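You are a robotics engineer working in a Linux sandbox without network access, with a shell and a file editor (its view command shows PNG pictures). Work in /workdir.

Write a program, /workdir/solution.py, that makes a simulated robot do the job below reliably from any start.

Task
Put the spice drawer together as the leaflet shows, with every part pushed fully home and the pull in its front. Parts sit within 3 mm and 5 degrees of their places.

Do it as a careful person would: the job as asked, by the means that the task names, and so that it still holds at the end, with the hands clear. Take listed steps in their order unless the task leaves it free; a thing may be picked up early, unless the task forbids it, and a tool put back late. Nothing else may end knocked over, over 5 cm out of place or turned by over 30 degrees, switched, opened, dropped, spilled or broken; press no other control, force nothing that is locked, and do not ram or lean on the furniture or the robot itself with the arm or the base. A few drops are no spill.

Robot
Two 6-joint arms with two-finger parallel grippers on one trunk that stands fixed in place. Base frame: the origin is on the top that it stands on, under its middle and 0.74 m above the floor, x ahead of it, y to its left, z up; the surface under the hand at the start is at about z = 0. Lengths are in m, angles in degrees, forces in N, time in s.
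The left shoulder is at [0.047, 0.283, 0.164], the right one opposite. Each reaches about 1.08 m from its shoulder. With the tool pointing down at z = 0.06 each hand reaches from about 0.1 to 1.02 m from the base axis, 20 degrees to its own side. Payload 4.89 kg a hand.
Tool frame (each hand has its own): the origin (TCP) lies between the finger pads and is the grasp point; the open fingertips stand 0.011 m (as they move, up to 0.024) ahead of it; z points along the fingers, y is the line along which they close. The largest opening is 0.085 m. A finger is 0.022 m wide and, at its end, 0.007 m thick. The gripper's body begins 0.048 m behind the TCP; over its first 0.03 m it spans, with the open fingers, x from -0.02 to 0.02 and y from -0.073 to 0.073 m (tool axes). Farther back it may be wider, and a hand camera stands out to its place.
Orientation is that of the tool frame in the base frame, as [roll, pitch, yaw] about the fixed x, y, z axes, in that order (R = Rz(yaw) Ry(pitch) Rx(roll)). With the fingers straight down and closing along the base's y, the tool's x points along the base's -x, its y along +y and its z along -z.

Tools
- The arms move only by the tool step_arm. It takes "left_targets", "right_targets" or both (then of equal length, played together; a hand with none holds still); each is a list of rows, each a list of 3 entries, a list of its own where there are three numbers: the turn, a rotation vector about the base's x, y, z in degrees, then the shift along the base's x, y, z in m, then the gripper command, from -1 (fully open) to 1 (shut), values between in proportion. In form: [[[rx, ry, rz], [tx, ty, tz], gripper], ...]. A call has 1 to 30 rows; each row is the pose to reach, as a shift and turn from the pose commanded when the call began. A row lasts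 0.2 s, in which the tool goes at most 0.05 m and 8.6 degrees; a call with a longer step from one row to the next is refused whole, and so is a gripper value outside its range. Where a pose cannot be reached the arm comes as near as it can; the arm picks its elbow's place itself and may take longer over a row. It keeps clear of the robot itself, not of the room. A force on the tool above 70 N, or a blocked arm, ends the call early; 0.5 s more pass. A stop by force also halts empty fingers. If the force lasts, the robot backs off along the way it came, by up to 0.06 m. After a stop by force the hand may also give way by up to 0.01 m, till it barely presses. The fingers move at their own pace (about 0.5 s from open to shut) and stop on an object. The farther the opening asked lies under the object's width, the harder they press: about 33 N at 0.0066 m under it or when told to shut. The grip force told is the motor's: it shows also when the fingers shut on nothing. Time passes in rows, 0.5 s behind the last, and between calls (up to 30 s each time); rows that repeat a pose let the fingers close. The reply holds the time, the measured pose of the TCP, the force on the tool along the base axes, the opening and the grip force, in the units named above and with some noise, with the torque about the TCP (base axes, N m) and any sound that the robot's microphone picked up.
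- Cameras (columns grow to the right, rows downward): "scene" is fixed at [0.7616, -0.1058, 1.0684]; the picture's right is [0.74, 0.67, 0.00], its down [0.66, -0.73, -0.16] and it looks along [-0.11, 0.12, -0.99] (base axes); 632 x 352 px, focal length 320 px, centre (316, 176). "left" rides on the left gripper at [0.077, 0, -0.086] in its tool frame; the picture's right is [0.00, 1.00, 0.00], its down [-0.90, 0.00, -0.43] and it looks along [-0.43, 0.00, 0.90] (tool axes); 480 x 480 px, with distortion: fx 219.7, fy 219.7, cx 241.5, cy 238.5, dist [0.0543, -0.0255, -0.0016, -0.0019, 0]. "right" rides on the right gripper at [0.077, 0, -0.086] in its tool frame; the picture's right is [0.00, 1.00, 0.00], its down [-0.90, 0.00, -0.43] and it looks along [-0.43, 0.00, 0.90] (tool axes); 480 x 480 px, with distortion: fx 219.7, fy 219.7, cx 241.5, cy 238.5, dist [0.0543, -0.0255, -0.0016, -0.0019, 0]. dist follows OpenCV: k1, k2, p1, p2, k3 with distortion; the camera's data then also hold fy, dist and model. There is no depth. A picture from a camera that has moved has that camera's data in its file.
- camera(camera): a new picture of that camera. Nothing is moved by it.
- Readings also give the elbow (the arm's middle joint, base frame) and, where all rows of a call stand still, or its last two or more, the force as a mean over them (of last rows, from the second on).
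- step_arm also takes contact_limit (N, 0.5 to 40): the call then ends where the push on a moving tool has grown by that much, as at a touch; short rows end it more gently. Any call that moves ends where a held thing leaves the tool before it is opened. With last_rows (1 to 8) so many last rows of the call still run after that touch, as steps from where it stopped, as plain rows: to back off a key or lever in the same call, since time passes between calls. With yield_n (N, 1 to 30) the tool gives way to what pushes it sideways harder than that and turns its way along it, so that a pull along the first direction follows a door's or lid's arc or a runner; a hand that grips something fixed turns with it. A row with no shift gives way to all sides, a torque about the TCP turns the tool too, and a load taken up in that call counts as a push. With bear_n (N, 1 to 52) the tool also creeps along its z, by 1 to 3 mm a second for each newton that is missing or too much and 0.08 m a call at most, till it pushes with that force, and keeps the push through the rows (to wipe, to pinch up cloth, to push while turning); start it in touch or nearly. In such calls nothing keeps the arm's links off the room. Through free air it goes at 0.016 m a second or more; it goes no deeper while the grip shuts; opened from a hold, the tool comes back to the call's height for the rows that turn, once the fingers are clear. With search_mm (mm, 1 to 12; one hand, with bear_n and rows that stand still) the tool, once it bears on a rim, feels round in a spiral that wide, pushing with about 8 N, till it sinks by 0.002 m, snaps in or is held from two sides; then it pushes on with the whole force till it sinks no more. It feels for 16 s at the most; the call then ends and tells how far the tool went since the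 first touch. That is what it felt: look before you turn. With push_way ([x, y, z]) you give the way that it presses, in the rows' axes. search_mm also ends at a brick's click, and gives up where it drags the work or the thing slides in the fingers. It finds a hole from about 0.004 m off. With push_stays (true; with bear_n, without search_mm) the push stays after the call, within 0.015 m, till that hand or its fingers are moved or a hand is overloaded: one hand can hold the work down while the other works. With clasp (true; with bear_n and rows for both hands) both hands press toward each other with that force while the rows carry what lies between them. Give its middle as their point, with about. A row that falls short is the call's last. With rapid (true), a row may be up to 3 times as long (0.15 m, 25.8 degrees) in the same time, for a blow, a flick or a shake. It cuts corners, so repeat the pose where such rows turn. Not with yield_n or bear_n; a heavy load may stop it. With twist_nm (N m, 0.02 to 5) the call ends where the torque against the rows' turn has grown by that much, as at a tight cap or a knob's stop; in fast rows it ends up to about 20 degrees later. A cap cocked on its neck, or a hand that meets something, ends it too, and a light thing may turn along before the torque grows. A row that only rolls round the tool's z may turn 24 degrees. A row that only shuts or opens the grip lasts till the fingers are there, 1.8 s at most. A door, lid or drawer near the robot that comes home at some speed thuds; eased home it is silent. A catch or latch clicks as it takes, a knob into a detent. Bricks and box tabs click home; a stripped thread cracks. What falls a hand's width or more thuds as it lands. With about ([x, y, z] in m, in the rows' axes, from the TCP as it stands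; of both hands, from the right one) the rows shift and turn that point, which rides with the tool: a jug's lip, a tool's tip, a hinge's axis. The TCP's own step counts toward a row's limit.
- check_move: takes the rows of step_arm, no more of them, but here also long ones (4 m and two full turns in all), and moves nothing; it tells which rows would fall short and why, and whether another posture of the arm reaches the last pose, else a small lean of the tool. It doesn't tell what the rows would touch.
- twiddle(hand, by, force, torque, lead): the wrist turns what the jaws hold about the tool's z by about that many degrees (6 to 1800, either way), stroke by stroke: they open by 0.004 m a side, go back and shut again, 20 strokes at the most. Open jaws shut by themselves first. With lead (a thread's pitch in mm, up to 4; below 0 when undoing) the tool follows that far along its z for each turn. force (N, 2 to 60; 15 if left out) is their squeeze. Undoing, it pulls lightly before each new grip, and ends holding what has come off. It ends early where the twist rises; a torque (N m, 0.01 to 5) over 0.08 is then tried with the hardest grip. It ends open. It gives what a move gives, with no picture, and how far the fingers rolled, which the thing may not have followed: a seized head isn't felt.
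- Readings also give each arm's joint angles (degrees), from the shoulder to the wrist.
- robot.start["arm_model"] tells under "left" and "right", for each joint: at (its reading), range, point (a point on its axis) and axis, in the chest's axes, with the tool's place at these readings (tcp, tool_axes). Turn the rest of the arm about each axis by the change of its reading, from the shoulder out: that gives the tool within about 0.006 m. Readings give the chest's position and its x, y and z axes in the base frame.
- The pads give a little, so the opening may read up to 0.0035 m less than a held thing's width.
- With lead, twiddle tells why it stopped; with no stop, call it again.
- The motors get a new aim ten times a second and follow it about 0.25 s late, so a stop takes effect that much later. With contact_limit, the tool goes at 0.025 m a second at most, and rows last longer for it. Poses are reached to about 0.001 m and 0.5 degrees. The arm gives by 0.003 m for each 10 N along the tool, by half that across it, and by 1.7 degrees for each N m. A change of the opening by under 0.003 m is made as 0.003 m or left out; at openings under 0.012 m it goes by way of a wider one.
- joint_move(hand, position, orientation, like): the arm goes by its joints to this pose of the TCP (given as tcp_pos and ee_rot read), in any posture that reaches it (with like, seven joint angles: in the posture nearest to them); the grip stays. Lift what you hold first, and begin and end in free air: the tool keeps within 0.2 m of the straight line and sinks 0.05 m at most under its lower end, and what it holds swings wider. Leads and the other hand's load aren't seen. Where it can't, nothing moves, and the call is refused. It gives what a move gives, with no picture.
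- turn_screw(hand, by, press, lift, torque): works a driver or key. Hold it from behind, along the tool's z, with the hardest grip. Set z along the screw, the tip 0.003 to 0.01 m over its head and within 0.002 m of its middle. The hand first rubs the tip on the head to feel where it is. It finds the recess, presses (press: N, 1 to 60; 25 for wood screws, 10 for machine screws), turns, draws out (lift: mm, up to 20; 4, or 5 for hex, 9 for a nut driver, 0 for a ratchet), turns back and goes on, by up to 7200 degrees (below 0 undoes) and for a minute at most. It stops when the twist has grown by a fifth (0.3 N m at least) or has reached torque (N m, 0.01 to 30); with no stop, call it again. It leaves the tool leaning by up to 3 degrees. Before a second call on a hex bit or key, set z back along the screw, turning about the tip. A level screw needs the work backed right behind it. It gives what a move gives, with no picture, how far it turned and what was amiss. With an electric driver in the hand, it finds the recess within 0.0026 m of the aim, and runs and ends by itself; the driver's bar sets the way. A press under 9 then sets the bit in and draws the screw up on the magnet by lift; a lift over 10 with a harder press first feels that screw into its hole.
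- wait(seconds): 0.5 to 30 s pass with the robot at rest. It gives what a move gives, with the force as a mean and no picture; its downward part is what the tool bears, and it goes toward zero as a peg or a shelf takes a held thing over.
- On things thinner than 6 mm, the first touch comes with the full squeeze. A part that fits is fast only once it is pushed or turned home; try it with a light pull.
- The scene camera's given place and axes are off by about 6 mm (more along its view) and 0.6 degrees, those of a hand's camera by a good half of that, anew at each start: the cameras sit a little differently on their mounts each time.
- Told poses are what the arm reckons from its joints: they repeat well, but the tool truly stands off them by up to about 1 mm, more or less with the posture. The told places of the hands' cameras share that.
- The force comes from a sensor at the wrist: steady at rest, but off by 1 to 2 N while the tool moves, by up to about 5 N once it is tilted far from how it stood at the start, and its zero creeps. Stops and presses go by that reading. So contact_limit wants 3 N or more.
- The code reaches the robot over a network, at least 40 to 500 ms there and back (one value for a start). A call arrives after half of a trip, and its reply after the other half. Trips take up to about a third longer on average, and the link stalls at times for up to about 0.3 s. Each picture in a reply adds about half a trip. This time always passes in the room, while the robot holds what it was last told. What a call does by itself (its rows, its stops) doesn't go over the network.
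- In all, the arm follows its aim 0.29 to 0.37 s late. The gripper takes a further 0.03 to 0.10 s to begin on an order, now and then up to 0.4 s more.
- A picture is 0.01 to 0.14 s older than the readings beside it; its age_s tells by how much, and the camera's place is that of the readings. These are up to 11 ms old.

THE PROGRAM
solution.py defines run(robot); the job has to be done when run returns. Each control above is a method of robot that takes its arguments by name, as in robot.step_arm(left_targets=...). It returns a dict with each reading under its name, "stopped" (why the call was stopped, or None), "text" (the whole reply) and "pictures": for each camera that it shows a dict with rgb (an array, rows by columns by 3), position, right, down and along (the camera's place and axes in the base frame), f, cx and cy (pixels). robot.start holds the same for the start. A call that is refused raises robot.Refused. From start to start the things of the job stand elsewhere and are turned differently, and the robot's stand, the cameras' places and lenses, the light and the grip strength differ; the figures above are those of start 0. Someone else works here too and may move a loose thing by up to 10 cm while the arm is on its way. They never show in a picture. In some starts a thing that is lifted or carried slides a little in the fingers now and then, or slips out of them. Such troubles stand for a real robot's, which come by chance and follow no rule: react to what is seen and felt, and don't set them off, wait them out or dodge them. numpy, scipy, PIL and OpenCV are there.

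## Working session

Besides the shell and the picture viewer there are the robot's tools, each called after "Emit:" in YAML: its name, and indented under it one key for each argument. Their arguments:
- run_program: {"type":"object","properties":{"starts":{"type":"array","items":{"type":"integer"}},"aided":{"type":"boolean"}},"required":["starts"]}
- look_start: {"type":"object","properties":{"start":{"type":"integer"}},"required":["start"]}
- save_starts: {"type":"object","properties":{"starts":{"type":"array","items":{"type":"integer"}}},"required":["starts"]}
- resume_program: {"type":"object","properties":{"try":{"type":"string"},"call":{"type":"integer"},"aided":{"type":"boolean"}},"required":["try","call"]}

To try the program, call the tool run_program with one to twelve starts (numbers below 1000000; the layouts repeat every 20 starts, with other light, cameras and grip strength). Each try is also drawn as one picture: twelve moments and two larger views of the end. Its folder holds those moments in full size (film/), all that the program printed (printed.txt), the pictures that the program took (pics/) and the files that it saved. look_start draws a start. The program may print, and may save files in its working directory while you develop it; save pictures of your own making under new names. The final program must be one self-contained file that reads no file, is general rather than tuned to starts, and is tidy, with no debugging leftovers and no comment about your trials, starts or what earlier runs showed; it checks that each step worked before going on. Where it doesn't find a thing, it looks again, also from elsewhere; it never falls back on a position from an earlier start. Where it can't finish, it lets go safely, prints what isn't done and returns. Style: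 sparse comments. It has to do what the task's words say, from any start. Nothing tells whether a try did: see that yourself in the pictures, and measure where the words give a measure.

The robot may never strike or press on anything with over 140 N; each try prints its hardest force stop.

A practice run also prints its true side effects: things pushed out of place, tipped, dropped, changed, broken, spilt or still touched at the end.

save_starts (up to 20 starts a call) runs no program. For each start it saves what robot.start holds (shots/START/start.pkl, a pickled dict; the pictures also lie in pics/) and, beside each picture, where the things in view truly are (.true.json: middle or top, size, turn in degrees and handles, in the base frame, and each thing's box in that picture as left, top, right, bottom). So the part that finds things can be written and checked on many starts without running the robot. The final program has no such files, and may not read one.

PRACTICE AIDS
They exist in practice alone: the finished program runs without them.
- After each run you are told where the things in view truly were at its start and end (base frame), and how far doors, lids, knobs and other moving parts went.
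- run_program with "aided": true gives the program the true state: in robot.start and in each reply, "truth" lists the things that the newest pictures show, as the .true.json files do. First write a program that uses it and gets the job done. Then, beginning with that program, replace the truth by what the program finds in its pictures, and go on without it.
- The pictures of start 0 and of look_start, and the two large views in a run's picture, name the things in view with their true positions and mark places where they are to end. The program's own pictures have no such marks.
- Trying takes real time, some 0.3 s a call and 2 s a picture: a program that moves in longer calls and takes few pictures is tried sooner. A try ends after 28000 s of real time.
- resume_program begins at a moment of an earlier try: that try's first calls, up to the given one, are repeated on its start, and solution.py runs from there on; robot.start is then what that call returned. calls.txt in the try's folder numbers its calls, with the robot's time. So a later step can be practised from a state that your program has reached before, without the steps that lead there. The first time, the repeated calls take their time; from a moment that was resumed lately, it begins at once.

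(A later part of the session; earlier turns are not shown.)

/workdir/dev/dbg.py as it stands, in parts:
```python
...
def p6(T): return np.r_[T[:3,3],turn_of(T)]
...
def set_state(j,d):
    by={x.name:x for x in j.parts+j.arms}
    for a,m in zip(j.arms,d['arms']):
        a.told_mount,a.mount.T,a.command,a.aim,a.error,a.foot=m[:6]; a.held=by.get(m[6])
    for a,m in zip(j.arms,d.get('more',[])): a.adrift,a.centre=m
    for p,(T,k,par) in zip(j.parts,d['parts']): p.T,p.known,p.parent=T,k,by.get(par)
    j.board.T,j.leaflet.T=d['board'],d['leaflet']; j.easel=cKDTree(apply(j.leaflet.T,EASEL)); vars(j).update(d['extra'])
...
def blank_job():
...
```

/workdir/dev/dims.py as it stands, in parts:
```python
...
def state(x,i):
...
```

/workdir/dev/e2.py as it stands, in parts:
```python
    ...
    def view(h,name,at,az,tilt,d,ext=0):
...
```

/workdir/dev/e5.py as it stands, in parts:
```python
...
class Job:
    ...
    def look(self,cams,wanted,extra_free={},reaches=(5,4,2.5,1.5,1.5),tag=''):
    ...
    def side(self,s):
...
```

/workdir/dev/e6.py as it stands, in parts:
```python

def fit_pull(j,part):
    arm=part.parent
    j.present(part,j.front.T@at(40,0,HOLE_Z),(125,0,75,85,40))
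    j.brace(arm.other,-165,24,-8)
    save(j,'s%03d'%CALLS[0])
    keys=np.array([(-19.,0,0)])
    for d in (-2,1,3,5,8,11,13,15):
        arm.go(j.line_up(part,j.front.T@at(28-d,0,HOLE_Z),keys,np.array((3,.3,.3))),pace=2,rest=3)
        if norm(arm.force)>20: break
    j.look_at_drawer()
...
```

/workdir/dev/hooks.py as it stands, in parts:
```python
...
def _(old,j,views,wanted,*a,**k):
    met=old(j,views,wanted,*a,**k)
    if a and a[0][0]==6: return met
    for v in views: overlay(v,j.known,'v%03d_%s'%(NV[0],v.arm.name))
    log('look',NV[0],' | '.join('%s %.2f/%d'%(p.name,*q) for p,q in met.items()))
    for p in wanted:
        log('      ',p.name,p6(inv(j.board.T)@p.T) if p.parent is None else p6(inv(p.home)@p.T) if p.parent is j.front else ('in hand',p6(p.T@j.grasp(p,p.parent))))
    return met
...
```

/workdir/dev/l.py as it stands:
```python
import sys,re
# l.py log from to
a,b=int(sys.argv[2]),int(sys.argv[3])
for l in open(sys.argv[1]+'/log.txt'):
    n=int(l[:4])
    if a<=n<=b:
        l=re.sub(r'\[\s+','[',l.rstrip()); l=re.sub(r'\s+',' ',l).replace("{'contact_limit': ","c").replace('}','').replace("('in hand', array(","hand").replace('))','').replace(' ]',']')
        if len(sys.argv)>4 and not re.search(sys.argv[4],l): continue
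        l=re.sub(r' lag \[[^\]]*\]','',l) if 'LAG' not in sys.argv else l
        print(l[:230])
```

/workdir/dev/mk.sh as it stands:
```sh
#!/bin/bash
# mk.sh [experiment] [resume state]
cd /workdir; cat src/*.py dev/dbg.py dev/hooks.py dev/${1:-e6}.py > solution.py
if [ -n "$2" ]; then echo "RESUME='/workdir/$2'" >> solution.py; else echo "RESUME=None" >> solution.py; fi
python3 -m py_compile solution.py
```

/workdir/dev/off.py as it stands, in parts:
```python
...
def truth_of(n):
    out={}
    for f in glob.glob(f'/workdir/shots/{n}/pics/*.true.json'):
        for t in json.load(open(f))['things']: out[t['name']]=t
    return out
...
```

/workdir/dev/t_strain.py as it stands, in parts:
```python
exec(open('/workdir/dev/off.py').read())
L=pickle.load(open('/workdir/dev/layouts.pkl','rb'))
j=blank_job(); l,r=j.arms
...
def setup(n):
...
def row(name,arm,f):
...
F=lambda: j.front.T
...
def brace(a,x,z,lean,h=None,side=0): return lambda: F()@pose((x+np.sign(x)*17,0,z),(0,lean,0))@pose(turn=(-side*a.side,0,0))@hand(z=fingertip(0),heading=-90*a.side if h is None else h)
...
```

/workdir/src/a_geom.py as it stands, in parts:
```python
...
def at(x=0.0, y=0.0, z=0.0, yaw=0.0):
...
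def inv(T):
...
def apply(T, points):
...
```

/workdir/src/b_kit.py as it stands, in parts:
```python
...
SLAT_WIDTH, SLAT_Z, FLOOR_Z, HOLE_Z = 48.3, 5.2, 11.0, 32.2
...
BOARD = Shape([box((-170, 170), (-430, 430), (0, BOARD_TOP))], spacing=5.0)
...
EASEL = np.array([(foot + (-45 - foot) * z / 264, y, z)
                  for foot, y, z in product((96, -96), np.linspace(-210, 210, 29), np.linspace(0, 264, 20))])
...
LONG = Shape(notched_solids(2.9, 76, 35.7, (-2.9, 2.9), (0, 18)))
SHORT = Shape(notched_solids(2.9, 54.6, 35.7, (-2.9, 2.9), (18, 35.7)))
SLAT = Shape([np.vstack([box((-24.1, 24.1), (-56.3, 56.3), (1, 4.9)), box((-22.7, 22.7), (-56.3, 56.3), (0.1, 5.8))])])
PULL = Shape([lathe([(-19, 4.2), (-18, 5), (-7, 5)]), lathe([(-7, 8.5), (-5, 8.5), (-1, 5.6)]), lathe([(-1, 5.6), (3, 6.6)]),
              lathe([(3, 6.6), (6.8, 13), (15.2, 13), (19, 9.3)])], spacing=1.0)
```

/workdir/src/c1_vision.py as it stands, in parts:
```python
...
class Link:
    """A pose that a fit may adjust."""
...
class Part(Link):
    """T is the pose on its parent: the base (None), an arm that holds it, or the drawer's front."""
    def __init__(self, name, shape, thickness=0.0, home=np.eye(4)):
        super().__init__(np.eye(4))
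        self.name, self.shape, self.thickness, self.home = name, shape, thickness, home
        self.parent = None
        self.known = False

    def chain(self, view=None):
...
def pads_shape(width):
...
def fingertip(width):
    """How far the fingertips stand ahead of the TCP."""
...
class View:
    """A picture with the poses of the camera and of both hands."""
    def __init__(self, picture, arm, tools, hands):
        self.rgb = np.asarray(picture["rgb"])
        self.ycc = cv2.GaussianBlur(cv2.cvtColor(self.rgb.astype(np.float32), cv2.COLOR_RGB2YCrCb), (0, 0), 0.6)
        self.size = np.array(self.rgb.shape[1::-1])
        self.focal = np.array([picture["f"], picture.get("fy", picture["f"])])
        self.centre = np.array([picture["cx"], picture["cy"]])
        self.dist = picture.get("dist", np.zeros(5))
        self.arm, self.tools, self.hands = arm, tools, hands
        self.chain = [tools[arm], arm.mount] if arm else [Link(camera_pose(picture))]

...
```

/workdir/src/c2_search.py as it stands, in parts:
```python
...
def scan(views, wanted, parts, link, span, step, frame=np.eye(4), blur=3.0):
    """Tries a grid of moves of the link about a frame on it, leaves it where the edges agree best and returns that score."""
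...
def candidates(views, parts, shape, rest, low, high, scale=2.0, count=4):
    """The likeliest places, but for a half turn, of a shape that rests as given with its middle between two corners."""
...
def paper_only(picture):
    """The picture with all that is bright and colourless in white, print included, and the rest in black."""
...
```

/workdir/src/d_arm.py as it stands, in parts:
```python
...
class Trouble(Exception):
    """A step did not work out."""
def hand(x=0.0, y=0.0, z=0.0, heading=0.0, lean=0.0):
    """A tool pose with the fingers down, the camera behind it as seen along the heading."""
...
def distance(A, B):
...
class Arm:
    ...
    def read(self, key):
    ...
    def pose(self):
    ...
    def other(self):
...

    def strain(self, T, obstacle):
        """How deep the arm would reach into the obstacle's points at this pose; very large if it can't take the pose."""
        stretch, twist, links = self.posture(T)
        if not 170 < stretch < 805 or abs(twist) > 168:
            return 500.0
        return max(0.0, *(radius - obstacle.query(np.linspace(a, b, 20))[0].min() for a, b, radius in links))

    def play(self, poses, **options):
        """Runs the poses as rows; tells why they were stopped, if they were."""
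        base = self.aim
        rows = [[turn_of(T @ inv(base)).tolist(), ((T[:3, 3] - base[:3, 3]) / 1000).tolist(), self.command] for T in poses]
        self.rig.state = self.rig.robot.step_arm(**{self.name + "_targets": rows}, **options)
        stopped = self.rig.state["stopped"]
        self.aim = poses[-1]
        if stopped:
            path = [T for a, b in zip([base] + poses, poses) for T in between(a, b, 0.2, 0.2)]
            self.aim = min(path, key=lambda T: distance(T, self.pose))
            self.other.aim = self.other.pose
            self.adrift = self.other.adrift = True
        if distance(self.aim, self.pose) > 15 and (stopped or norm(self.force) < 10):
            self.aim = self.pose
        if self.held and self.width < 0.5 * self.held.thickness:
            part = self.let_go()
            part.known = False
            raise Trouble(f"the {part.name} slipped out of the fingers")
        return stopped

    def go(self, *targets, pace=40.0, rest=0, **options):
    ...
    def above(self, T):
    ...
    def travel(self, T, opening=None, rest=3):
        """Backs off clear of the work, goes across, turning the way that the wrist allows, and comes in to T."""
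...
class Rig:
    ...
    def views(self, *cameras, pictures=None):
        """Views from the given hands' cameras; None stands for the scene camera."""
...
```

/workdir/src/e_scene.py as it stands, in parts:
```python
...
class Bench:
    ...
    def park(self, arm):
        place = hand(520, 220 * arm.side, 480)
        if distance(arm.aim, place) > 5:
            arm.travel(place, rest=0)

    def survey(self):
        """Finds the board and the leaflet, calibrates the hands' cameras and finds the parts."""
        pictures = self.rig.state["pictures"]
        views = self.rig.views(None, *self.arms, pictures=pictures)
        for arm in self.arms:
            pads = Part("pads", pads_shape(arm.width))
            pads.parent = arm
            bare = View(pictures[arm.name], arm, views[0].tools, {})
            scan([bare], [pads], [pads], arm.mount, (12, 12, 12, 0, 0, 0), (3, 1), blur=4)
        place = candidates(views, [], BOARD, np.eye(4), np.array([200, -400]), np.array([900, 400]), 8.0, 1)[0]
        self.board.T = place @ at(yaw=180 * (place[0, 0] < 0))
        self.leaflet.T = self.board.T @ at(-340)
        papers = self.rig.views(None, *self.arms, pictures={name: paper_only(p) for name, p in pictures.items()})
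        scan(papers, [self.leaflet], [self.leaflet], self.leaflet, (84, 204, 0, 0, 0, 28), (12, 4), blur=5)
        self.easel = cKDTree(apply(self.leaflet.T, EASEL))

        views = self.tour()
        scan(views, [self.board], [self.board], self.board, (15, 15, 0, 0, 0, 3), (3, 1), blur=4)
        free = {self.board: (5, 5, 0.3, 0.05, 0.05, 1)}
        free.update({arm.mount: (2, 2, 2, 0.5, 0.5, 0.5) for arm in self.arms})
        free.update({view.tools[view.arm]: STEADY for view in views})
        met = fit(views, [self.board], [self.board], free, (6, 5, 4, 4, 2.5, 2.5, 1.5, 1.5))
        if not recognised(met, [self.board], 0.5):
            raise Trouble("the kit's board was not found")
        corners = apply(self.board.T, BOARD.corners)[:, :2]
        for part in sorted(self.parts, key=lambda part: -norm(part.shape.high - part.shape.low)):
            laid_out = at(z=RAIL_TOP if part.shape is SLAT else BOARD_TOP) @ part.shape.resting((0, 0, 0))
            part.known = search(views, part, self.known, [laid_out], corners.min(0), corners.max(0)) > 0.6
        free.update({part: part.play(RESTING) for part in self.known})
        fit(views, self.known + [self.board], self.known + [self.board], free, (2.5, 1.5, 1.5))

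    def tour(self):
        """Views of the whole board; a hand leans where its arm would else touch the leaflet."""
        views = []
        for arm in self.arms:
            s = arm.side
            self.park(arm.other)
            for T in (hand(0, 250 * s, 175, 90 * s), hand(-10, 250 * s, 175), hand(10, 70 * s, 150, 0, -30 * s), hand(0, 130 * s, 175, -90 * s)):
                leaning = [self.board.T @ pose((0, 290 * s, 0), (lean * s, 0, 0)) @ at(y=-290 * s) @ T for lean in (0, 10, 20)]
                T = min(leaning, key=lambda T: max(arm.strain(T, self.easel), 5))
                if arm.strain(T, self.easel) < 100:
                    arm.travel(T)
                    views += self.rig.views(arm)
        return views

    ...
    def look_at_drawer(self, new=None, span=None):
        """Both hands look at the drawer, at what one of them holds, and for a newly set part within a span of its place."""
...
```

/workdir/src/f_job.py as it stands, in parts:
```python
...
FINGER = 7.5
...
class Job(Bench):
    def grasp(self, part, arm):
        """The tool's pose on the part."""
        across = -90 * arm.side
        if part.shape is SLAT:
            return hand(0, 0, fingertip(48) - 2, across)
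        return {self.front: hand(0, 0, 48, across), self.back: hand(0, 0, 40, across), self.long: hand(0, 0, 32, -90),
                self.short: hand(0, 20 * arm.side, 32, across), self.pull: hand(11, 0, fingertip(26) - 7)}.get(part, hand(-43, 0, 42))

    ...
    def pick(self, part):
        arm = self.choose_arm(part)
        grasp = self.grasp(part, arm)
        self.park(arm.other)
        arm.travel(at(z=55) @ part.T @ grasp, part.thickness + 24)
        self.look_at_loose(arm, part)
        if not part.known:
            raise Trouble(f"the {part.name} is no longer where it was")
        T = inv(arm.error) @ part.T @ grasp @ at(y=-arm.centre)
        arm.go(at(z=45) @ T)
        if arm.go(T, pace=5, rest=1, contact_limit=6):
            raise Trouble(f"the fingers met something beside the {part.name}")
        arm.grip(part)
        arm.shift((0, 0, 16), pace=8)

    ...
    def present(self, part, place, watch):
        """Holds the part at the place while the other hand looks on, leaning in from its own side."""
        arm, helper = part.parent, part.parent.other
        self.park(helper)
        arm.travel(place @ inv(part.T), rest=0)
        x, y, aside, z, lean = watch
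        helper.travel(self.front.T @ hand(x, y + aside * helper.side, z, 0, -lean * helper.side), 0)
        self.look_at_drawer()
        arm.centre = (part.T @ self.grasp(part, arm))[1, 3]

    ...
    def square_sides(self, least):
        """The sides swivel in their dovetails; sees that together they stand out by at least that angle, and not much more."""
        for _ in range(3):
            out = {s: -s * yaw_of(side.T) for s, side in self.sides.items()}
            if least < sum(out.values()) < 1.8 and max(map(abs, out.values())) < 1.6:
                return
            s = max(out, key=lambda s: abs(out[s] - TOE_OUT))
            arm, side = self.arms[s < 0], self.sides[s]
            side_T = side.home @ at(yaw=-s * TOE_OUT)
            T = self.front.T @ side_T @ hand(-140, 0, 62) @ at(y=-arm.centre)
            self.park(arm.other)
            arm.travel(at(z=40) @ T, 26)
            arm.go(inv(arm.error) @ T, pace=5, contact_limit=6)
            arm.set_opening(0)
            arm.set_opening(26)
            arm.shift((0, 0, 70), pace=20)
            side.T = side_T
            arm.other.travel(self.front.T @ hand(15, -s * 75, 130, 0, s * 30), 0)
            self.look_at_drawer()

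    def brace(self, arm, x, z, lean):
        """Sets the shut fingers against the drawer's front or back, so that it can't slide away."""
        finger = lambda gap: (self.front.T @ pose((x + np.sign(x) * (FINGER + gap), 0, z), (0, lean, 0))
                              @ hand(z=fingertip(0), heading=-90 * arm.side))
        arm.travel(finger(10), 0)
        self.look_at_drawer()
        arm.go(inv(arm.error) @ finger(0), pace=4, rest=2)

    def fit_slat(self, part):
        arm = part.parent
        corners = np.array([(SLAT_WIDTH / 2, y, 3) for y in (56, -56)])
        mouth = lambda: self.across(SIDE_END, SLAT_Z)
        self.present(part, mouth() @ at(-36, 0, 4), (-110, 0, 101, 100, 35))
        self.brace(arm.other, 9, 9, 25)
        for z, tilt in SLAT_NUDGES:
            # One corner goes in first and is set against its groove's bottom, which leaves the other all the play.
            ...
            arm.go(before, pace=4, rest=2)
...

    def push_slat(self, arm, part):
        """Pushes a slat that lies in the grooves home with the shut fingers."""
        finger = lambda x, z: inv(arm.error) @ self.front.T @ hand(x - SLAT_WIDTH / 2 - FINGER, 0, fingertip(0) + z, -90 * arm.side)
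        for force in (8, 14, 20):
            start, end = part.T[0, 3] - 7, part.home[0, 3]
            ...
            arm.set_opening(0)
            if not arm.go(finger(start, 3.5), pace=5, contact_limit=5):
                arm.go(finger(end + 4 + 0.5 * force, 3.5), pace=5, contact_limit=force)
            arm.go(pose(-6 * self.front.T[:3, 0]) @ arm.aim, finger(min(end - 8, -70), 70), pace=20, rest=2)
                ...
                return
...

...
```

View /workdir/v/leaf.png

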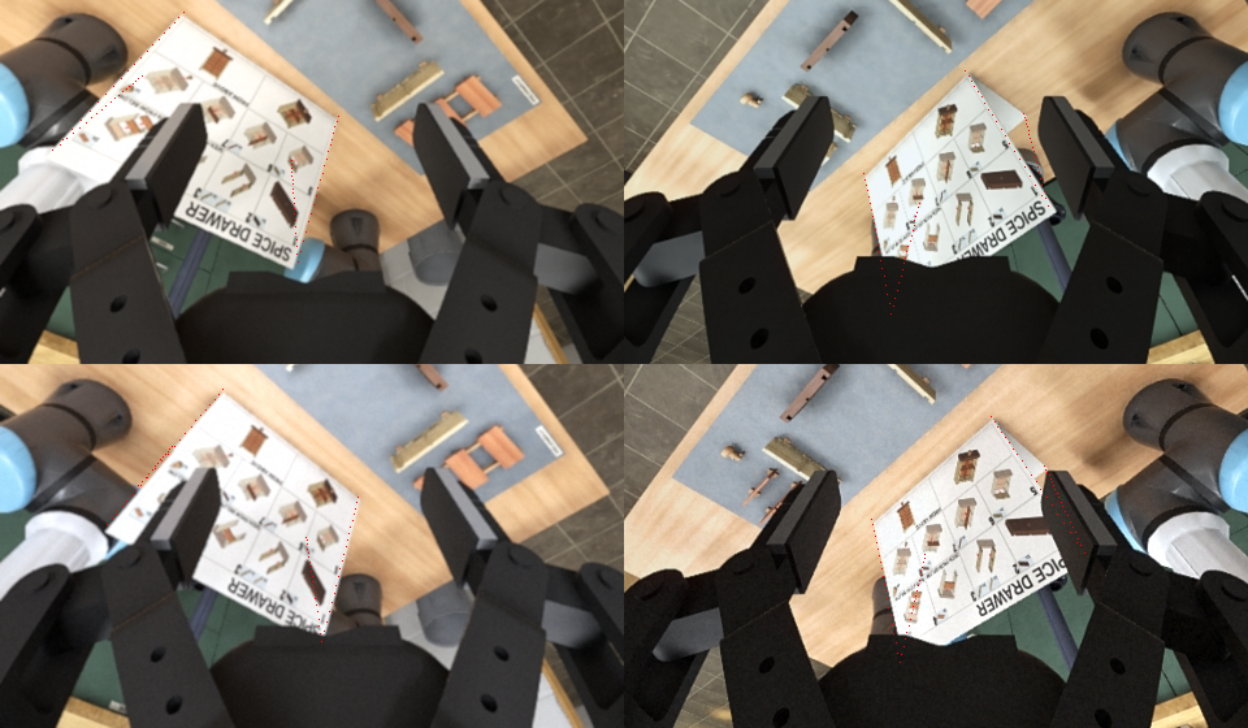

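```bash
cd /workdir && python3 - <<'EOF'
p='src/b_kit.py'; s=open(p).read()
a=s.index('EASEL ='); b=s.index('FRONT = ')
s=s[:a]+'''EASEL = np.array([(96 - 141 * z / 264, y, z) for y, z in product(np.linspace(-210, 210, 43), np.linspace(0, 264, 31))])
'''+s[b:]
open(p,'w').write(s)
import pickle,numpy as np,glob,json
exec(open('src/a_geom.py').read())
L=pickle.load(open('dev/layouts.pkl','rb'))
for n in range(20):
    for f in glob.glob(f'shots/{n}/pics/*.true.json'):
        t=[t for t in json.load(open(f))['things'] if 'leaflet' in t['name']]
        if t: L[n]=(L[n][0],at(1000*t[0]['centre'][0],1000*t[0]['centre'][1],0,t[0]['yaw']-90))
L[4]=(L[4][0],at(205,25,0,1))
pickle.dump(L,open('dev/layouts.pkl','wb'))
EOF
python3 dev/t_strain.py | grep -v h180
```

```text
[ 651.93  -56.    150.   -113.44 -113.44   25.15] 32.34974127878564 12.742235094321202
                            0    1    2    3    4    5    6    7    8    9   10   11   12   13   14   15   16   17   18   19
pick side              l    .    .    .    .    .    .    .    .    .    .    .    .   -5    .    .    .    .    .    .    .
pick side              r    .    .    .    .    .    .    .    .    .    .    .    .    .    .    .    .    .    .    .   -1
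pick slat -95          r    .    .    .    .    .    .    .    .    .    .    .    .    .    .    .    .    .    .    .    3
pick slat 75           r    .    .    .    .    .    .    2    .    .    .    .  -12    .    .    .    .    .    .    .   -2
pick back              l    .    .    .    .    .    .    .    .    .    .    .    .    2    .    .    .    .    .    .    .
pick short             l    .   -1    .    .    .    .  500    .    .  -13    1    .   30    .    .    .    .    .    .    .
pick pull              l    .    9    .    .  -11    .    .    .    .    1   13    .   38    .    .    .    .  -14    .    .
side                   l    .    .    .    .    .    .    .    .    .    .    .    .    .    .    .    .    .    .    .    .
watch side             r    .    .    .    .    .    .    .    .    .    .    .  -12    .    .    .    .    .    .  -14    4
square                 l    .    .    .    .    .    .    .    .    .    .    .    .    .    .    .    .    .    .    .    .
side                   r    .    .    .    .    .    .    .    .    .    .    .    .    .    .    .    .    .    .    .   -6
watch side             l    .    0    .    .  -13    .    .    .    .  -14   -5    .   17    .    .    .    .    .    .    .
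square                 r    .    .    .    .    .    .    .    .    .    .    .    .    .    .    .    .    .    .    .    .
slat                   r    .    .    .    .    .    .    .    .    .    .    .    .    .    .    .    .    .    .    .    .
watch slat             l    .    .    .    .    .    .    .    .    .    .    .    .   -4    .    .    .    .    .    .    .
push                   r    .    .    .    .    .    .    .    .    .    .    .    .    .    .    .    .    .    .    .   -9
brace 25               l   24   40    1   -1   41   34    .   16    .   36   36    9   36   -9   24   22    2   11    1   25
brace 15               l  -14   12  -13    .   19   -3    .    .    .    0    2    .   16    .   -9   -8   -1    .    .    0
brace 5                l    .   -3    .    .   -2    .    .    .    .    .  -13    .    3    .    .    .   -6    .    .    .
brace 0                l    .   -9    .    .  -10    .    .    .    .    .    .    .   -2    .    .    .   -9    .    .    .
brace 15 side 20       l  -13   16    .    .   10  -10    .    .    .    1    7    .   25    .  -14  -14  -12    .    .    .
brace 15 side 40       l   -3   20    .    .   11   -7    .  -12    .   13   20    .   42    .  -14  -13    .   -5    .    .
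back                   l    .    .    .    .    .    .    .    .    .    .    .    .    .    .    .    .    .    .    .    .
watch back             r    .    .    .    .    .    .    .    .    .    .    .    .    .    .    .    .    .    .    .   -1
long                   l    .    .    .    .    .    .    .    .    .    .    .    .    .    .    .    .    .    .    .    .
watch long             r    .    .    .    .    .    .    .    .    .    .    .    .    .    .    .    .    .    .    .    0
short                  l    .    .    .    .    .    .    .    .    .    .    .    .    .    .    .    .    .    .    .    .
watch short            r    .    .    .    .    .    .    .    .    .    .    .  -14    .    .    .    .    .    .    .    0
pull                   l    .   -4    .    .   -3    .    .    .    .    .  -14    .    2    .    .    .   -7    .    .    .
watch pull             r    .    .    1    .    .    .   15    .    .    .    .    0    .    .    .    .    .    .    0    3
brace back             r    .    .    .    .    .    .    .    .    .    .    .    .    .    .    .    .    .    .    .    .
pull                   r    .    .  -10    .    .    .    .    .    .    .    .   -9    .    5  -11    .    .    .    0   13
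watch pull             l    3   21    .    .   10   -9    .   -5    .   19   28    .   47    .    .    .    .    3    .    .
brace back             l    .    .    .    .    .    .    .    .    .    .    .    .    .    .    .    .    .    .    .    .
```

```bash
cd /workdir && cat > dev/t_strain2.py <<'EOF'
__name__='x'; exec(open('/workdir/dev/t_strain.py').read())
print(' '*24,' '.join('%4d'%n for n in range(20)))
B=lambda: j.board.T
for a in (l,r):
    for roll,pitch in ((0,0),(14,0),(14,-10),(0,-10),(0,10),(14,10)):
        row('pull %d %d'%(roll,pitch),a,lambda:B()@at(110,256,22)@pose(turn=(roll,0,0))@pose(turn=(0,pitch,0))@hand(0,0,16))
    for lean in (0,12,24):
        row('short %d'%lean,a,lambda:B()@at(10,263,9+12)@pose(turn=(lean,0,0))@hand(0,0,23,-90*a.side))
for k in range(4):
    row('watch side %d'%k,l,lambda:F()@hand(36-25*k,-57+72+8*k,108+15*k,0,-40))
    row('watch pull %d'%k,l,lambda:F()@hand(125-25*k,75+8*k,85+15*k,0,-40))
for lean in (0,5,10): row('brace %d'%lean,l,brace(l,9,24,lean))
EOF
python3 dev/t_strain2.py;  python3 dev/l.py runs/018* 0 200 | grep -E "c(8|9|14|20) " | head
```

```text
                            0    1    2    3    4    5    6    7    8    9   10   11   12   13   14   15   16   17   18   19
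pull 0 0               l    .    9    .    .  -11    .    .    .    .    1   13    .   38    .    .    .    .  -14    .    .
pull 14 0              l    .    7    .    .  -10    .    .    .    .   -5    4    .   26    .    .    .    .    .    .    .
pull 14 -10            l    .    2    .    .    .    .    .    .    .  -11   -1    .   22    .    .    .    .    .    .    .
pull 0 -10             l    .    5    .    .    .    .    .    .    .   -4    8    .   35    .    .    .    .    .    .    .
pull 0 10              l   -7   14    .    .   -2    .    .    .    .    9   21    .   45    .    .    .    .   -5    .    .
pull 14 10             l  -11   15    .    .    0    .    .    .    .    5   13    .   33    .    .    .    .  -10    .    .
short 0                l    .   -8    .    .    .    .    .    .    .    .  -10    .   19    .    .    .    .    .    .    .
short 12               l    .    .    .    .    .    .    .    .    .    .    .    .    7    .    .    .    .    .    .    .
short 24               l    .    .    .    .    .    .    .    .    .    .    .    .   -1    .    .    .    .    .    .    .
pull 0 0               r  500  500  500  500   26   18    .  500  500  500  500   29  500  500  500  500  500  500  500   37
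pull 14 0              r  500  500   27   33    6    6    .   -2   32    7  500   16   -8  500   47   40   31  500  500   34
pull 14 -10            r    .   32   10   30   -7   -4    .  -10    7    7   -2    1    .   45   33   27    4    0   34   25
pull 0 -10             r  500  500   26  500    4    2    .  500  500  500  500    7   16  500  500  500  500  500  500   24
pull 0 10              r  500  500  500  500  500   39    .  500  500  500  500  500  500  500  500  500  500  500  500   43
pull 14 10             r  500  500  500  500   26   22    .  500  500  500  500   36  500  500  500  500  500  500  500   43
short 0                r  500  500   -8   33    .    .    .    2   -1   27  500    .    .  500   22   17   -1  500  500    2
short 12               r    .   -2    .    9    .    .    .    .    .   -4    .    .    .   35    1   -6    .   -8    1    1
short 24               r    .  -12    .   -3    .    .    .    .    .    .    .    .    .   22   -3  -11    .    .   -4    3
watch side 0           l    .    0    .    .  -13    .    .    .    .  -14   -5    .   17    .    .    .    .    .    .    .
watch pull 0           l    3   21    .    .   10   -9    .   -5    .   19   28    .   47    .    .    .    .    3    .    .
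watch side 1           l    .   -8    .    .    .    .    .    .    .    .  -13    .   10    .    .    .    .    .    .    .
watch pull 1           l   -6   16    .    .    2    .    .    .    .    9   20    .   42    .    .    .    .   -6    .    .
watch side 2           l    .    .    .    .    .    .    .    .    .    .    .    .    3    .    .    .    .    .    .    .
watch pull 2           l    .   10    .    .   -6    .    .    .    .    1   13    .   37    .    .    .    .    .    .    .
watch side 3           l    .    .    .    .    .    .    .    .    .    .    .    .   -4    .    .    .    .    .    .    .
watch pull 3           l    .    3    .    .    .    .    .    .    .   -7    5    .   30    .    .    .    .    .    .    .
brace 0                l    .  -12    .    .  -14    .    .    .    .    .    .    .   -4    .    .    .  -11    .    .    .
brace 5                l    .   -5    .    .   -5    .    .    .    .    .    .    .    0    .    .    .   -8    .    .    .
brace 10               l    .    1    .    .    3    .    .    .    .  -10   -8    .    7    .    .    .   -4    .    .    .
 97 186 r 9 c9 at [442.6 -3.3 33.2] F [0.1 -0.8 -0.5] M [0.06 -0.01 0.] w 48.0 part [-138.38 -0.17 0.16 0.05 -0.04 0.09]
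 104 200 r 30 c8 at [548.3 -2.7 35.9] F [-0.4 -0.3 1.] M [0.03 0.07 -0.02] w 0.0 stopped in row 30 (right hand): the force on the tool changed by as much as was asked; the commanded pose now lies on the row's line, as far along as
 159 301 r 9 c9 at [445.9 -2.9 33.8] F [0.8 -0.2 0.3] M [0.01 0.1 -0.01] w 48.0 part [-89.88 -0.82 0.17 -0.08 0.54 0.41]
 166 313 r 22 c8 at [504.6 -2.4 35.8] F [-1.2 -0.7 0.6] M [0.11 -0.08 0.] w 0.0 stopped in row 22 (right hand): the force on the tool changed by as much as was asked; the commanded pose now lies on the row's line, as far along as
 199 378 r 9 c9 at [437.1 -3.5 33.5] F [0.5 -0.8 0.3] M [0.05 0.03 -0.01] w 48.0 part [-41.29 -1.53 0.28 -0.1 0.03 0.04]
```

```bash
cd /workdir && cat > dev/t_leaf5.py <<'EOF'
exec(open('/workdir/dev/off.py').read())
for n,tr in((12,(182,109,6)),(1,(199,46,1)),(6,(207,-239,36))):
    d,pics=pickle.load(open(f'runs/021_start{n}/look.pkl','rb')); j=blank_job(); set_state(j,d); j.rig.state=d['state']
    for cams in ([None]+j.arms,j.arms):
        t=time.time(); views=j.rig.views(*cams,pictures=pics)
        place = candidates(views, [], BOARD, np.eye(4), np.array([200, -400]), np.array([900, 400]), 8.0, 1)[0]
        j.board.T = place @ at(yaw=180 * (place[0, 0] < 0)); j.leaflet.T = j.board.T @ at(-340)
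        papers = j.rig.views(*cams, pictures={name: paper_only(p) for name, p in pics.items()})
        sc=scan(papers, [j.leaflet], [j.leaflet], j.leaflet, (84, 204, 0, 0, 0, 28), (12, 4), blur=5)
        a=p6(j.leaflet.T)[[0,1,5]]-tr
        sc2=scan(papers, [j.leaflet], [j.leaflet], j.leaflet, (20, 20, 0, 0, 0, 4), (4, 1), blur=3)
        b=p6(j.leaflet.T)[[0,1,5]]-tr
        print(n,len(cams),p6(j.board.T)[[0,1,5]],a,'%.2f'%sc,b,'%.2f'%sc2,'%.1f s'%(time.time()-t))
EOF
python3 dev/t_leaf5.py
```

```text
12 3 [496.  40.   0.] [-7.28  3.   -0.4 ] 0.57 [-7.62 -0.09 -0.8 ] 0.45 1.1 s
12 2 [496.  40.   0.] [-6.8  3.  -0.4] 0.83 [-5.99  1.31 -0.84] 0.65 0.8 s
1 3 [552.  40.   0.] [-1.88 -0.72  0.76] 0.55 [-2.5  -1.38  0.52] 0.49 1.0 s
1 2 [552.  40.   0.] [-1.88 -1.2   0.6 ] 0.76 [-2.84 -1.23  0.44] 0.70 0.9 s
6 3 [432.    -8.    44.07] [-2.33 -5.75 -1.53] 0.65 [ 0.54 -4.56  0.03] 0.53 1.0 s
6 2 [432.    -8.    44.07] [-0.99 -7.13 -1.69] 0.68 [ 0.63 -5.25 -0.53] 0.51 0.8 s
```

```bash
cd /workdir && python3 - <<'EOF'
p='src/e_scene.py'; s=open(p).read()
a=s.index('    def survey(self'); b=s.index('        scan(views, [self.board], [self.board], self.board, (15')
s=s[:a]+'''    def easiest(self, arm, poses):
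        """The first of the poses that keeps the arm clear of the leaflet, else the one that comes nearest to it."""
        return min(poses, key=lambda T: arm.strain(T, self.easel))

    def watch(self, arm, x, y, aside, z, lean):
        """Takes a hand where its camera sees the work, leaning in from its own side."""
        arm.travel(self.easiest(arm, [self.front.T @ hand(x - 25 * k, y + (aside + 8 * k) * arm.side, z + 15 * k, 0, -lean * arm.side)
                                      for k in range(7)]), 0)

    def find_leaflet(self, papers, span, step):
        scan(papers, [self.leaflet], [self.leaflet], self.leaflet, span, step, blur=5)
        self.easel = cKDTree(apply(self.leaflet.T, EASEL))

    def survey(self):
        """Finds the board and the leaflet, calibrates the hands' cameras and finds the parts."""
        for arm in self.arms:
            pads = Part("pads", pads_shape(arm.width))
            pads.parent = arm
            bare = View(self.rig.state["pictures"][arm.name], arm, {arm: Link(arm.pose)}, {})
            scan([bare], [pads], [pads], arm.mount, (12, 12, 12, 0, 0, 0), (3, 1), blur=4)
        for arm in self.arms:
            arm.travel(hand(520, 220 * arm.side, 480, -135 * arm.side))
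        views = self.rig.views(*self.arms)
        papers = [View(paper_only(view.picture), view.arm, view.tools, view.hands) for view in views]
        place = candidates(views, [], BOARD, np.eye(4), np.array([200, -400]), np.array([900, 400]), 8.0, 1)[0]
        self.board.T = place @ at(yaw=180 * (place[0, 0] < 0))
        self.leaflet.T = self.board.T @ at(-340)
        self.find_leaflet(papers, (84, 204, 0, 0, 0, 28), (12, 4))

        views += self.tour()
'''+s[b:]
s=s.replace('''            raise Trouble("the kit's board was not found")
''','''            raise Trouble("the kit's board was not found")
        self.find_leaflet(papers, (16, 16, 0, 0, 0, 3), (4, 1))
''')
s=s.replace('''                T = min(leaning, key=lambda T: max(arm.strain(T, self.easel), 5))
                if arm.strain(T, self.easel) < 100:''','''                T = self.easiest(arm, leaning)
                if arm.strain(T, self.easel) < 15:''')
s=s.replace('''        place = hand(520, 220 * arm.side, 480)
        if distance(arm.aim, place) > 5:
            arm.travel(place, rest=0)''','''        if arm.aim[2, 3] < 470:
            arm.travel(hand(520, 220 * arm.side, 480), rest=0)''')
open(p,'w').write(s)

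p='src/c1_vision.py'; s=open(p).read()
s=s.replace('''        self.rgb = np.asarray(picture["rgb"])
''','''        self.picture, self.rgb = picture, np.asarray(picture["rgb"])
''')
open(p,'w').write(s)

p='src/d_arm.py'; s=open(p).read()
a=s.index('    def strain('); b=s.index('    def play(')
s=s[:a]+'''    def strain(self, T, obstacle):
        """How much of a safe distance to the obstacle's points the arm lacks at and above T; very large if it can't get there."""
        lack = 0.0
        for stretch, twist, links in map(self.posture, (T, self.above(T))):
            if not 170 < stretch < 805 or abs(twist) > 168:
                return 500.0
            lack = max(lack, *(radius + 6 - obstacle.query(np.linspace(a, b, 40))[0].min() for a, b, radius in links))
        return lack

'''+s[b:]
open(p,'w').write(s)

p='src/f_job.py'; s=open(p).read()
a=s.index('    def grasp(self'); b=s.index('        self.park(arm.other)\n        arm.travel(at(z=55)')
s=s[:a]+'''    def grasps(self, part, arm):
        """Poses of the tool on the part."""
        across = -90 * arm.side
        if part.shape is SLAT:
            return [hand(0, 0, fingertip(48) - 2, across)]
        if part is self.pull:
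            return [pose((13, 0, 0), (0, pitch, 0)) @ hand(z=fingertip(26) - depth) for pitch, depth in ((0, 7), (-10, 4))]
        if part is self.short:
            return [hand(0, y * arm.side, 32, across) for y in (22, -22)]
        return [{self.front: hand(0, 0, 48, across), self.back: hand(0, 0, 40, across), self.long: hand(0, 0, 32, -90)}.get(part, hand(-43, 0, 42))]

    def choose_arm(self, part):
        """The arm and the grasp that take the part most easily; it may be taken as turned in any way that leaves it alike."""
        alike = {SLAT: [(0, 0, 180)], LONG: [(0, 0, 180)], SHORT: [(0, 0, 180)], PULL: [(15, 0, 0), (-15, 0, 0)]}.get(part.shape, [])
        options = []
        for arm, turn in product(self.arms, [(0, 0, 0)] + alike):
            for rank, grasp in enumerate(self.grasps(part, arm)):
                place = part.T @ pose(turn=turn)
                T = place @ grasp
                strain = max(arm.strain(T, self.easel), arm.strain(self.front.T @ part.home @ grasp, self.easel))
                aside = arm.side * apply(inv(self.board.T), part.middle)[1]
                options.append((30 * strain + 10 * rank + abs(turn[0]) + 0.3 * (abs(arm.twist(T)) - aside), arm, place, grasp))
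        _, arm, part.T, part.grasp = min(options, key=lambda option: option[0])
        return arm

    def pick(self, part):
        arm = self.choose_arm(part)
'''+s[b:]
s=s.replace('part.T @ grasp, part.thickness + 24','part.T @ part.grasp, part.thickness + 24').replace('part.T @ grasp @ at(y=-arm.centre)','part.T @ part.grasp @ at(y=-arm.centre)')
s=s.replace('''        x, y, aside, z, lean = watch
        helper.travel(self.front.T @ hand(x, y + aside * helper.side, z, 0, -lean * helper.side), 0)
''','''        self.watch(helper, *watch)
''').replace('''"""Holds the part at the place while the other hand looks on, leaning in from its own side."""''','''"""Holds the part at the place while the other hand looks on."""''')
s=s.replace('(part.T @ self.grasp(part, arm))[1, 3]','(part.T @ part.grasp)[1, 3]')
s=s.replace('''            arm.other.travel(self.front.T @ hand(15, -s * 75, 130, 0, s * 30), 0)
''','''            self.watch(arm.other, 15, 0, 75, 130, 30)
''')
a=s.index('    def brace(self'); b=s.index('    def fit_slat(')
s=s[:a]+'''    def brace(self, arm, x):
        """Sets the shut fingers against the drawer's front or back, so that it can't slide away."""
        out = np.sign(x)
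        finger = self.easiest(arm, [self.front.T @ pose((x + out * FINGER, 0, z), (0, out * lean, 0)) @ hand(z=fingertip(0), heading=-90 * arm.side)
                                    for z, lean in ((20, 12), (23, 6), (25, 1))])
        arm.travel(pose(10 * out * self.front.T[:3, 0]) @ finger, 0)
        place = inv(self.front.T) @ finger
        self.look_at_drawer()
        arm.go(inv(arm.error) @ self.front.T @ place, pace=4, rest=2)

'''+s[b:]
s=s.replace('self.brace(arm.other, 9, 9, 25)','self.brace(arm.other, 9)')
s=s.replace('''        finger = lambda x, z: inv(arm.error) @ self.front.T @ hand(x - SLAT_WIDTH / 2 - FINGER, 0, fingertip(0) + z, -90 * arm.side)
''','''        leaning = pose(turn=(0, -15, 0)) @ pose(turn=(-14 * arm.side, 0, 0)) @ hand(z=fingertip(0), heading=-90 * arm.side)
        finger = lambda x, z: inv(arm.error) @ self.front.T @ at(x - SLAT_WIDTH / 2 - FINGER, 0, z) @ leaning
''')
open(p,'w').write(s)
p='src/c1_vision.py'; s=open(p).read()
s=s.replace('''        self.parent = None
        self.known = False
''','''        self.parent = self.grasp = None
        self.known = False
''')
open(p,'w').write(s)
p='dev/hooks.py'; s=open(p).read()
s=s.replace("p.T@j.grasp(p,p.parent)","p.T@p.grasp")
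open(p,'w').write(s)
p='dev/dbg.py'; s=open(p).read()
s=s.replace("more=[","grasps=[p.grasp for p in j.parts],more=[").replace("    for p,(T,k,par)","    for p,g in zip(j.parts,d.get('grasps',[])): p.grasp=g\n    for p,(T,k,par)")
open(p,'w').write(s)
EOF
cat > dev/t_choice.py <<'EOF'
__name__='x'; exec(open('/workdir/dev/t_strain.py').read())
P=dict(zip(j.parts[1:],[at(54,160,9),at(54,-160,9),at(-10,-300,18),at(-95,-300,18),at(75,-300,18),at(-110,290,9),at(-50,300,9),at(10,290,9),at(99,256,22)]))
for n in range(20):
    setup(n); o=[]
    for p,T in P.items():
        p.T=j.board.T@T; a=j.choose_arm(p); G=p.T@p.grasp
        o.append('%s%d%s'%(a.name[0],max(a.strain(G,j.easel),a.strain(j.front.T@p.home@p.grasp,j.easel)),'*' if G[2,2]>-.999 else ''))
    print(n,' '.join(o))
EOF
python3 dev/t_choice.py
```

```text
0 l0 r0 r0 r0 r0 l0 l0 l0 l0
1 l0 r0 r0 r0 r0 l0 l0 l0 l8*
2 l0 r0 r0 r0 r0 l0 l0 l0 l0
3 l0 r0 r0 r0 r0 l0 l0 l0 l0
4 l0 r0 r0 r0 r0 l0 l0 l0 l0
5 l0 r0 r0 r0 r0 l0 l0 l0 l0
6 l0 r0 r0 r0 l0 l0 l0 l0 l0
7 l0 r0 r0 r0 r0 l0 l0 l0 l0
8 l0 r0 r0 r0 r0 l0 l0 l0 l0
9 l0 r0 r0 r0 r0 l0 l0 l0 l0*
10 l0 r0 r0 r0 r0 l0 l0 l0 l4*
11 l0 r0 r0 r0 r0 l0 l0 l0 l0
12 l0 r0 r0 r0 r0 r0 r0 r0 r0*
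13 l0 r0 r0 r0 r0 l0 l0 l0 l0
14 l0 r0 r0 r0 r0 l0 l0 l0 l0
15 l0 r0 r0 r0 r0 l0 l0 l0 l0
16 l0 r0 r0 r0 r0 l0 l0 l0 l0
17 l0 r0 r0 r0 r0 l0 l0 l0 l0
18 l0 r0 r0 r0 r0 l0 l0 l0 l0
19 l0 l0 r5 r9 r3 l0 l0 l0 l0
```

```bash
cd /workdir && sed -i 's/leaning = pose(turn=(0, -15, 0))/leaning = pose(turn=(0, -12, 0))/; s/finger(start, 3.5)/finger(start, 6.5)/; s/finger(end + 4 + 0.5 \* force, 3.5)/finger(end + 4 + 0.5 * force, 6.5)/' src/f_job.py && sed -i 's/j.front.T@at(40,0,HOLE_Z)/j.front.T@at(52,0,HOLE_Z)/; s/j.brace(arm.other,-165,24,-8)/j.brace(arm.other,-165)/' dev/e6.py && dev/mk.sh e6
```

```text
(no output)
```

Emit:
run_program:
  starts: [4]
  aided: true

```text
start 4: the program crashed; ended at 210 s after 94 calls; force stops 0; side effects: drawer slat is still touched; drawer front is still touched; picture: runs/022_start4/film.png
truly, at the start (base frame, m): left drawer side middle [0.521, -0.215, 0.035], turned 90.0 degrees; right drawer side middle [0.521, 0.105, 0.035], turned 90.0 degrees; cedar bottom slat middle [0.455, -0.355, 0.021], turned 93.0 degrees; cedar bottom slat middle [0.54, -0.355, 0.021], turned 88.0 degrees; cedar bottom slat middle [0.625, -0.355, 0.021], turned 92.0 degrees; ash drawer back middle [0.44, 0.235, 0.035], turned 90.0 degrees; long cherry divider middle [0.5, 0.245, 0.027], turned 90.0 degrees; short cherry divider middle [0.56, 0.235, 0.027], turned 90.0 degrees; turned beech pull middle [0.649, 0.201, 0.022], turned 90.0 degrees; walnut drawer front middle [0.614, -0.055, 0.038], turned 90.0 degrees; spice drawer kit board middle [0.55, -0.055, 0.011], turned 90.0 degrees
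truly, at the end (base frame, m): left drawer side middle [0.525, -0.11, 0.035], turned 89.0 degrees; right drawer side middle [0.518, 0.003, 0.035], turned 90.0 degrees; cedar bottom slat middle [0.455, -0.355, 0.021], turned 93.0 degrees; cedar bottom slat middle [0.416, -0.054, 0.017], turned -91.0 degrees; cedar bottom slat middle [0.625, -0.355, 0.021], turned 92.0 degrees; ash drawer back middle [0.44, 0.235, 0.035], turned 90.0 degrees; long cherry divider middle [0.5, 0.245, 0.027], turned 90.0 degrees; turned beech pull middle [0.649, 0.201, 0.022], turned 92.0 degrees; walnut drawer front middle [0.61, -0.054, 0.038], turned 94.0 degrees; spice drawer kit board middle [0.55, -0.055, 0.011], turned 90.0 degrees; spice drawer leaflet middle [0.204, 0.025, 0.133], turned 93.0 degrees
  94   209 TROUBLE the drawer is not as it was
Traceback (most recent call last):
  File "solution.py", line 1205, in run
    if p.parent is not j.front: j.install(p)
                                ~~~~~~~~~^^^
  File "solution.py", line 1146, in <lambda>
    old=getattr(cls,name); setattr(cls,name,lambda self,*a,**k:f(old,self,*a,**k))
                                                               ~^^^^^^^^^^^^^^^^^
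  File "solution.py", line 1181, in _
    save(j,'s%03d'%CALLS[0]); log('INSTALL',part.name); old(j,part)
                                                        ~~~^^^^^^^^
  File "solution.py", line 1099, in install
    fitting.get(part.shape, self.fit_side)(part)
    ~~~~~~~~~~~~~~~~~~~~~~~~~~~~~~~~~~~~~~^^^^^^
  File "solution.py", line 1053, in fit_slat
    self.look_at_drawer()
    ~~~~~~~~~~~~~~~~~~~^^
  File "solution.py", line 893, in look_at_drawer
    raise Trouble("the drawer is not as it was")
<run_path>.Trouble: the drawer is not as it was
```

```bash
cd /workdir && python3 dev/l.py runs/022_start4 20 24 'board|SAVED'; python3 dev/l.py runs/022_start4 58 94 . LAG | cut -c1-190
```

```text
 23 60 board [550.4 -54.94 -0.15 -0. 0.07 0.04] leaflet [202.27 27.33 0. 0. 0. 2.44] [array([-0.4 , 1.01, 0.07, -0.14, -0.03, -0.4]), array([1.58, 0.55, -3.66, -0.28, -0.19, 0.3])]
 23 60 SAVED s023
 58 138 r 11 at [561.9 -214.9 106.2] lag [-0.1 0.1 0.2] F [0.8 -1.2 1.9] M [0.18 0.11 0.01] w 34.0
 59 138 look 14 left side 0.97/201
 59 138 left side [54.68 -159.44 9.17 -0.03 0.01 0.06]
 60 140 r 1 at [561.9 -215. 96.4] lag [-0.1 0. 0.4] F [0.4 0.3 0.8] M [-0.02 0.06 0.01] w 34.0
 61 143 r 10 c6 at [562.1 -214.9 50.9] lag [0.1 0.1 -0.1] F [0.3 0.6 1.5] M [-0.08 0.02 0.02] w 34.0
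 62 144 r 1 at [562.1 -214.9 51.] lag [0.1 0.1 0.] F [0.3 0.1 1.6] M [0.02 0.02 0.02] w 10.0
 63 145 r 2 at [562. -214.8 66.9] lag [0. 0.2 -0.1] F [0.4 -0.4 0.3] M [0.06 0.02 -0.01] w 10.0 part [-3.8 -101.73 15.83 0.02 0.06 0.15]
 64 148 r 7 at [564.8 -112.8 118.9] lag [-0.2 0.2 -0.1] F [0. -0.5 0.1] M [0.09 -0.03 0.03] w 10.0 part [-1.16 0.45 67.84 -0.08 0.16 0.55]
 65 152 l 17 at [650. -40.1 117.] lag [0. -0.1 0.] F [1.3 -0.2 0.] M [0.02 0.2 -0.12] w 0.0
 67 152 look 15 front 0.91/426 | right side 0.89/600 | left side 0.92/332
 67 152 front [63.14 0.38 9.11 0.02 -0.09 -0.2]
 67 152 right side [-0.11 -0.25 0.07 0.04 0.07 -0.46]
 67 152 left side hand[0.18, -0.32, 0.49, 0.68, 0.02, 0.12]
 68 156 r 7 at [566. -111.2 105.2] lag [0. -0.2 0.2] F [0.4 -0.6 1.1] M [0.08 0.02 0.03] w 10.0 part [-0.28 0.04 53.94 -0.15 0.53 0.69]
 69 158 r 5 c5 at [566.1 -111.2 100.2] lag [0.1 -0.2 0.2] F [0.9 -0.5 0.9] M [0.01 0.1 0.] w 10.0 part [-0.19 0.04 48.94 -0.15 0.53 0.69]
 70 162 r 13 c10 at [566.4 -111.2 53.4] lag [0.4 -0.2 0.4] F [0.6 -0.3 1.6] M [-0.01 0.01 0.01] w 10.0 part [0.09 -0.02 2.21 -0.15 0.43 0.69]
 71 163 r 3 at [566.4 -111.1 51.4] lag [0.4 -0.1 0.4] F [0.1 -0.6 2.3] M [0.06 -0.06 0.02] w 10.0 part [0.09 0.08 0.21 -0.15 0.43 0.69]
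 72 164 r 1 at [566.4 -111.1 51.3] lag [0.4 -0.1 0.3] F [0.2 -0.7 1.5] M [0.11 0.02 0.03] w 20.1
 73 166 r 5 at [565.9 -111.3 111.] lag [-0.1 -0.3 0.] F [0.4 -1. 0.4] M [0.14 0.04 0.01] w 20.1
 75 166 look 16 front 0.91/462 | right side 0.91/615 | left side 0.88/505
 75 166 front [62.92 1.09 9.14 -0.05 -0.05 -0.05]
 75 166 right side [0.09 -0.07 0.06 0.16 0.05 -0.32]
 75 166 left side [0.4 -0.33 -0.12 -0.4 0.06 0.47]
 75 166 SAVED s075
 75 166 INSTALL first slat
 76 172 l 14 at [519.7 220.2 480.1] lag [-0.3 0.2 0.1] F [0.5 -0.8 -0.4] M [0.13 0.09 -0.03] w 0.0
 77 176 r 18 at [541.2 -355.1 92.4] lag [0.2 -0.1 0.4] F [0.7 -0.8 1.6] M [0.12 0.09 0.04] w 72.1
 78 176 look 17 first slat 0.89/137
 78 176 first slat [-9.71 -299.53 18.14 -0.04 0.21 177.99]
 79 178 r 1 at [540.2 -354.7 82.2] lag [0.2 0.3 0.2] F [0.8 -0.4 1.4] M [0.06 0.1 0.01] w 72.1
 80 181 r 10 c6 at [540.3 -354.7 37.] lag [0.3 0.3 0.] F [0.5 0.2 1.1] M [-0.02 0.07 0.02] w 72.1
 81 183 r 1 at [540.3 -354.7 37.1] lag [0.3 0.3 0.1] F [0.4 0.1 1.7] M [-0.01 0.03 0.01] w 47.9
 82 184 r 2 at [540.4 -354.9 52.9] lag [0.4 0.1 -0.1] F [-0.1 -0.1 -0.1] M [0. -0.02 -0.01] w 47.9 part [-39.12 -300.89 19.43 0.04 0.14 178.03]
 83 191 r 30 at [401.6 -55.2 37.3] lag [-0.4 -0.2 0.3] F [0.2 0. 1.5] M [0.01 0.02 0.02] w 47.9 part [-176.46 0.12 4.13 0.35 0.19 0.23]
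 84 195 l 16 at [503.1 46.7 109.2] lag [0.1 -0.3 0.2] F [0.7 -0.6 0.2] M [0.07 0.14 -0.09] w 0.0
 86 195 look 18 front 0.82/76 | right side 0.92/186 | left side 0.78/457 | first slat 0.87/238
 86 195 front [64.03 0.63 9.19 -0.01 -0.08 -0.17]
 86 195 right side [-0.1 -0.29 0.03 -0.22 0.02 -0.22]
 86 195 left side [-0.01 -0.18 -0.01 -0.19 -0.02 0.57]
 86 195 first slat hand[-1.62, -0.29, 0.46, -0.1 , 0.31, -0.19]
 87 202 l 20 at [640.6 -53.6 57.] lag [-0.4 0.4 0.] F [0.5 -0.1 -0.7] M [0.01 0.09 -0.01] w 0.0
 89 202 look 19 front 0.83/172 | right side 0.96/125 | left side 0.53/332 | first slat 0.89/106
 89 202 front [63.42 0.05 9.29 0.07 -0.05 0.04]
 89 202 right side [-0.16 -0.14 0.03 0.09 0.02 -0.34]
 89 202 left side [-0.12 -0.61 -0. -0.07 -0.01 0.49]
 89 202 first slat hand[-1.08, -0.32, 0.24, -0.14, 0.19, -0.2]
 90 205 l 5 at [629.9 -55.4 57.1] lag [-0.1 -0.4 0.1] F [1.2 -0.5 0.2] M [0.12 0.12 0.01] w 0.0
 91 207 r 4 at [405.8 -54.8 33.] lag [-0.2 0.2 0.] F [-0.3 -0.7 1.] M [0.09 -0.03 0.01] w 47.9 part [-173.5 -0.41 -0.39 -0.1 -0.31 -3.83]
 92 209 r 18 c9 at [414.8 -52.7 32.7] lag [-0.65 -0.34 -0.3] F [-1.9 -1.5 1.9] M [0.03 0.03 -0.24] w 47.9 part [-164.62 1.64 -0.7 -0.29 -0.11 -0.93] stopped in row 9 (right hand): the force 
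 94 209 look 20 front 0.12/167 | right side 0.28/146 | left side 0.81/339 | first slat 0.94/104
 94 209 front [65.38 1.16 9.19 -0.07 -0.05 -1.17]
 94 209 right side [-0. -0.42 -0.02 0.03 -0.01 -0.61]
 94 209 left side [0.01 -0.77 0.01 -0.16 0.03 0.6]
 94 209 first slat hand[-0.74, -0.22, -0.04, 0.01, 0.17, 0.19]
 94 209 TROUBLE the drawer is not as it was
```

```bash
cd /workdir && python3 - <<'EOF'
import pickle,cv2,numpy as np
ims=[]
for n in (19,20):
    d,p=pickle.load(open(f'runs/022_start4/v0{n}.pkl','rb'))
    im=np.array(p['right']['rgb'])[:,:,::-1]
    ims.append(cv2.resize(im[90:330,100:320],None,fx=3,fy=3,interpolation=cv2.INTER_CUBIC))
cv2.imwrite('v/m.png',np.hstack(ims))
EOF
```

```text
(no output)
```

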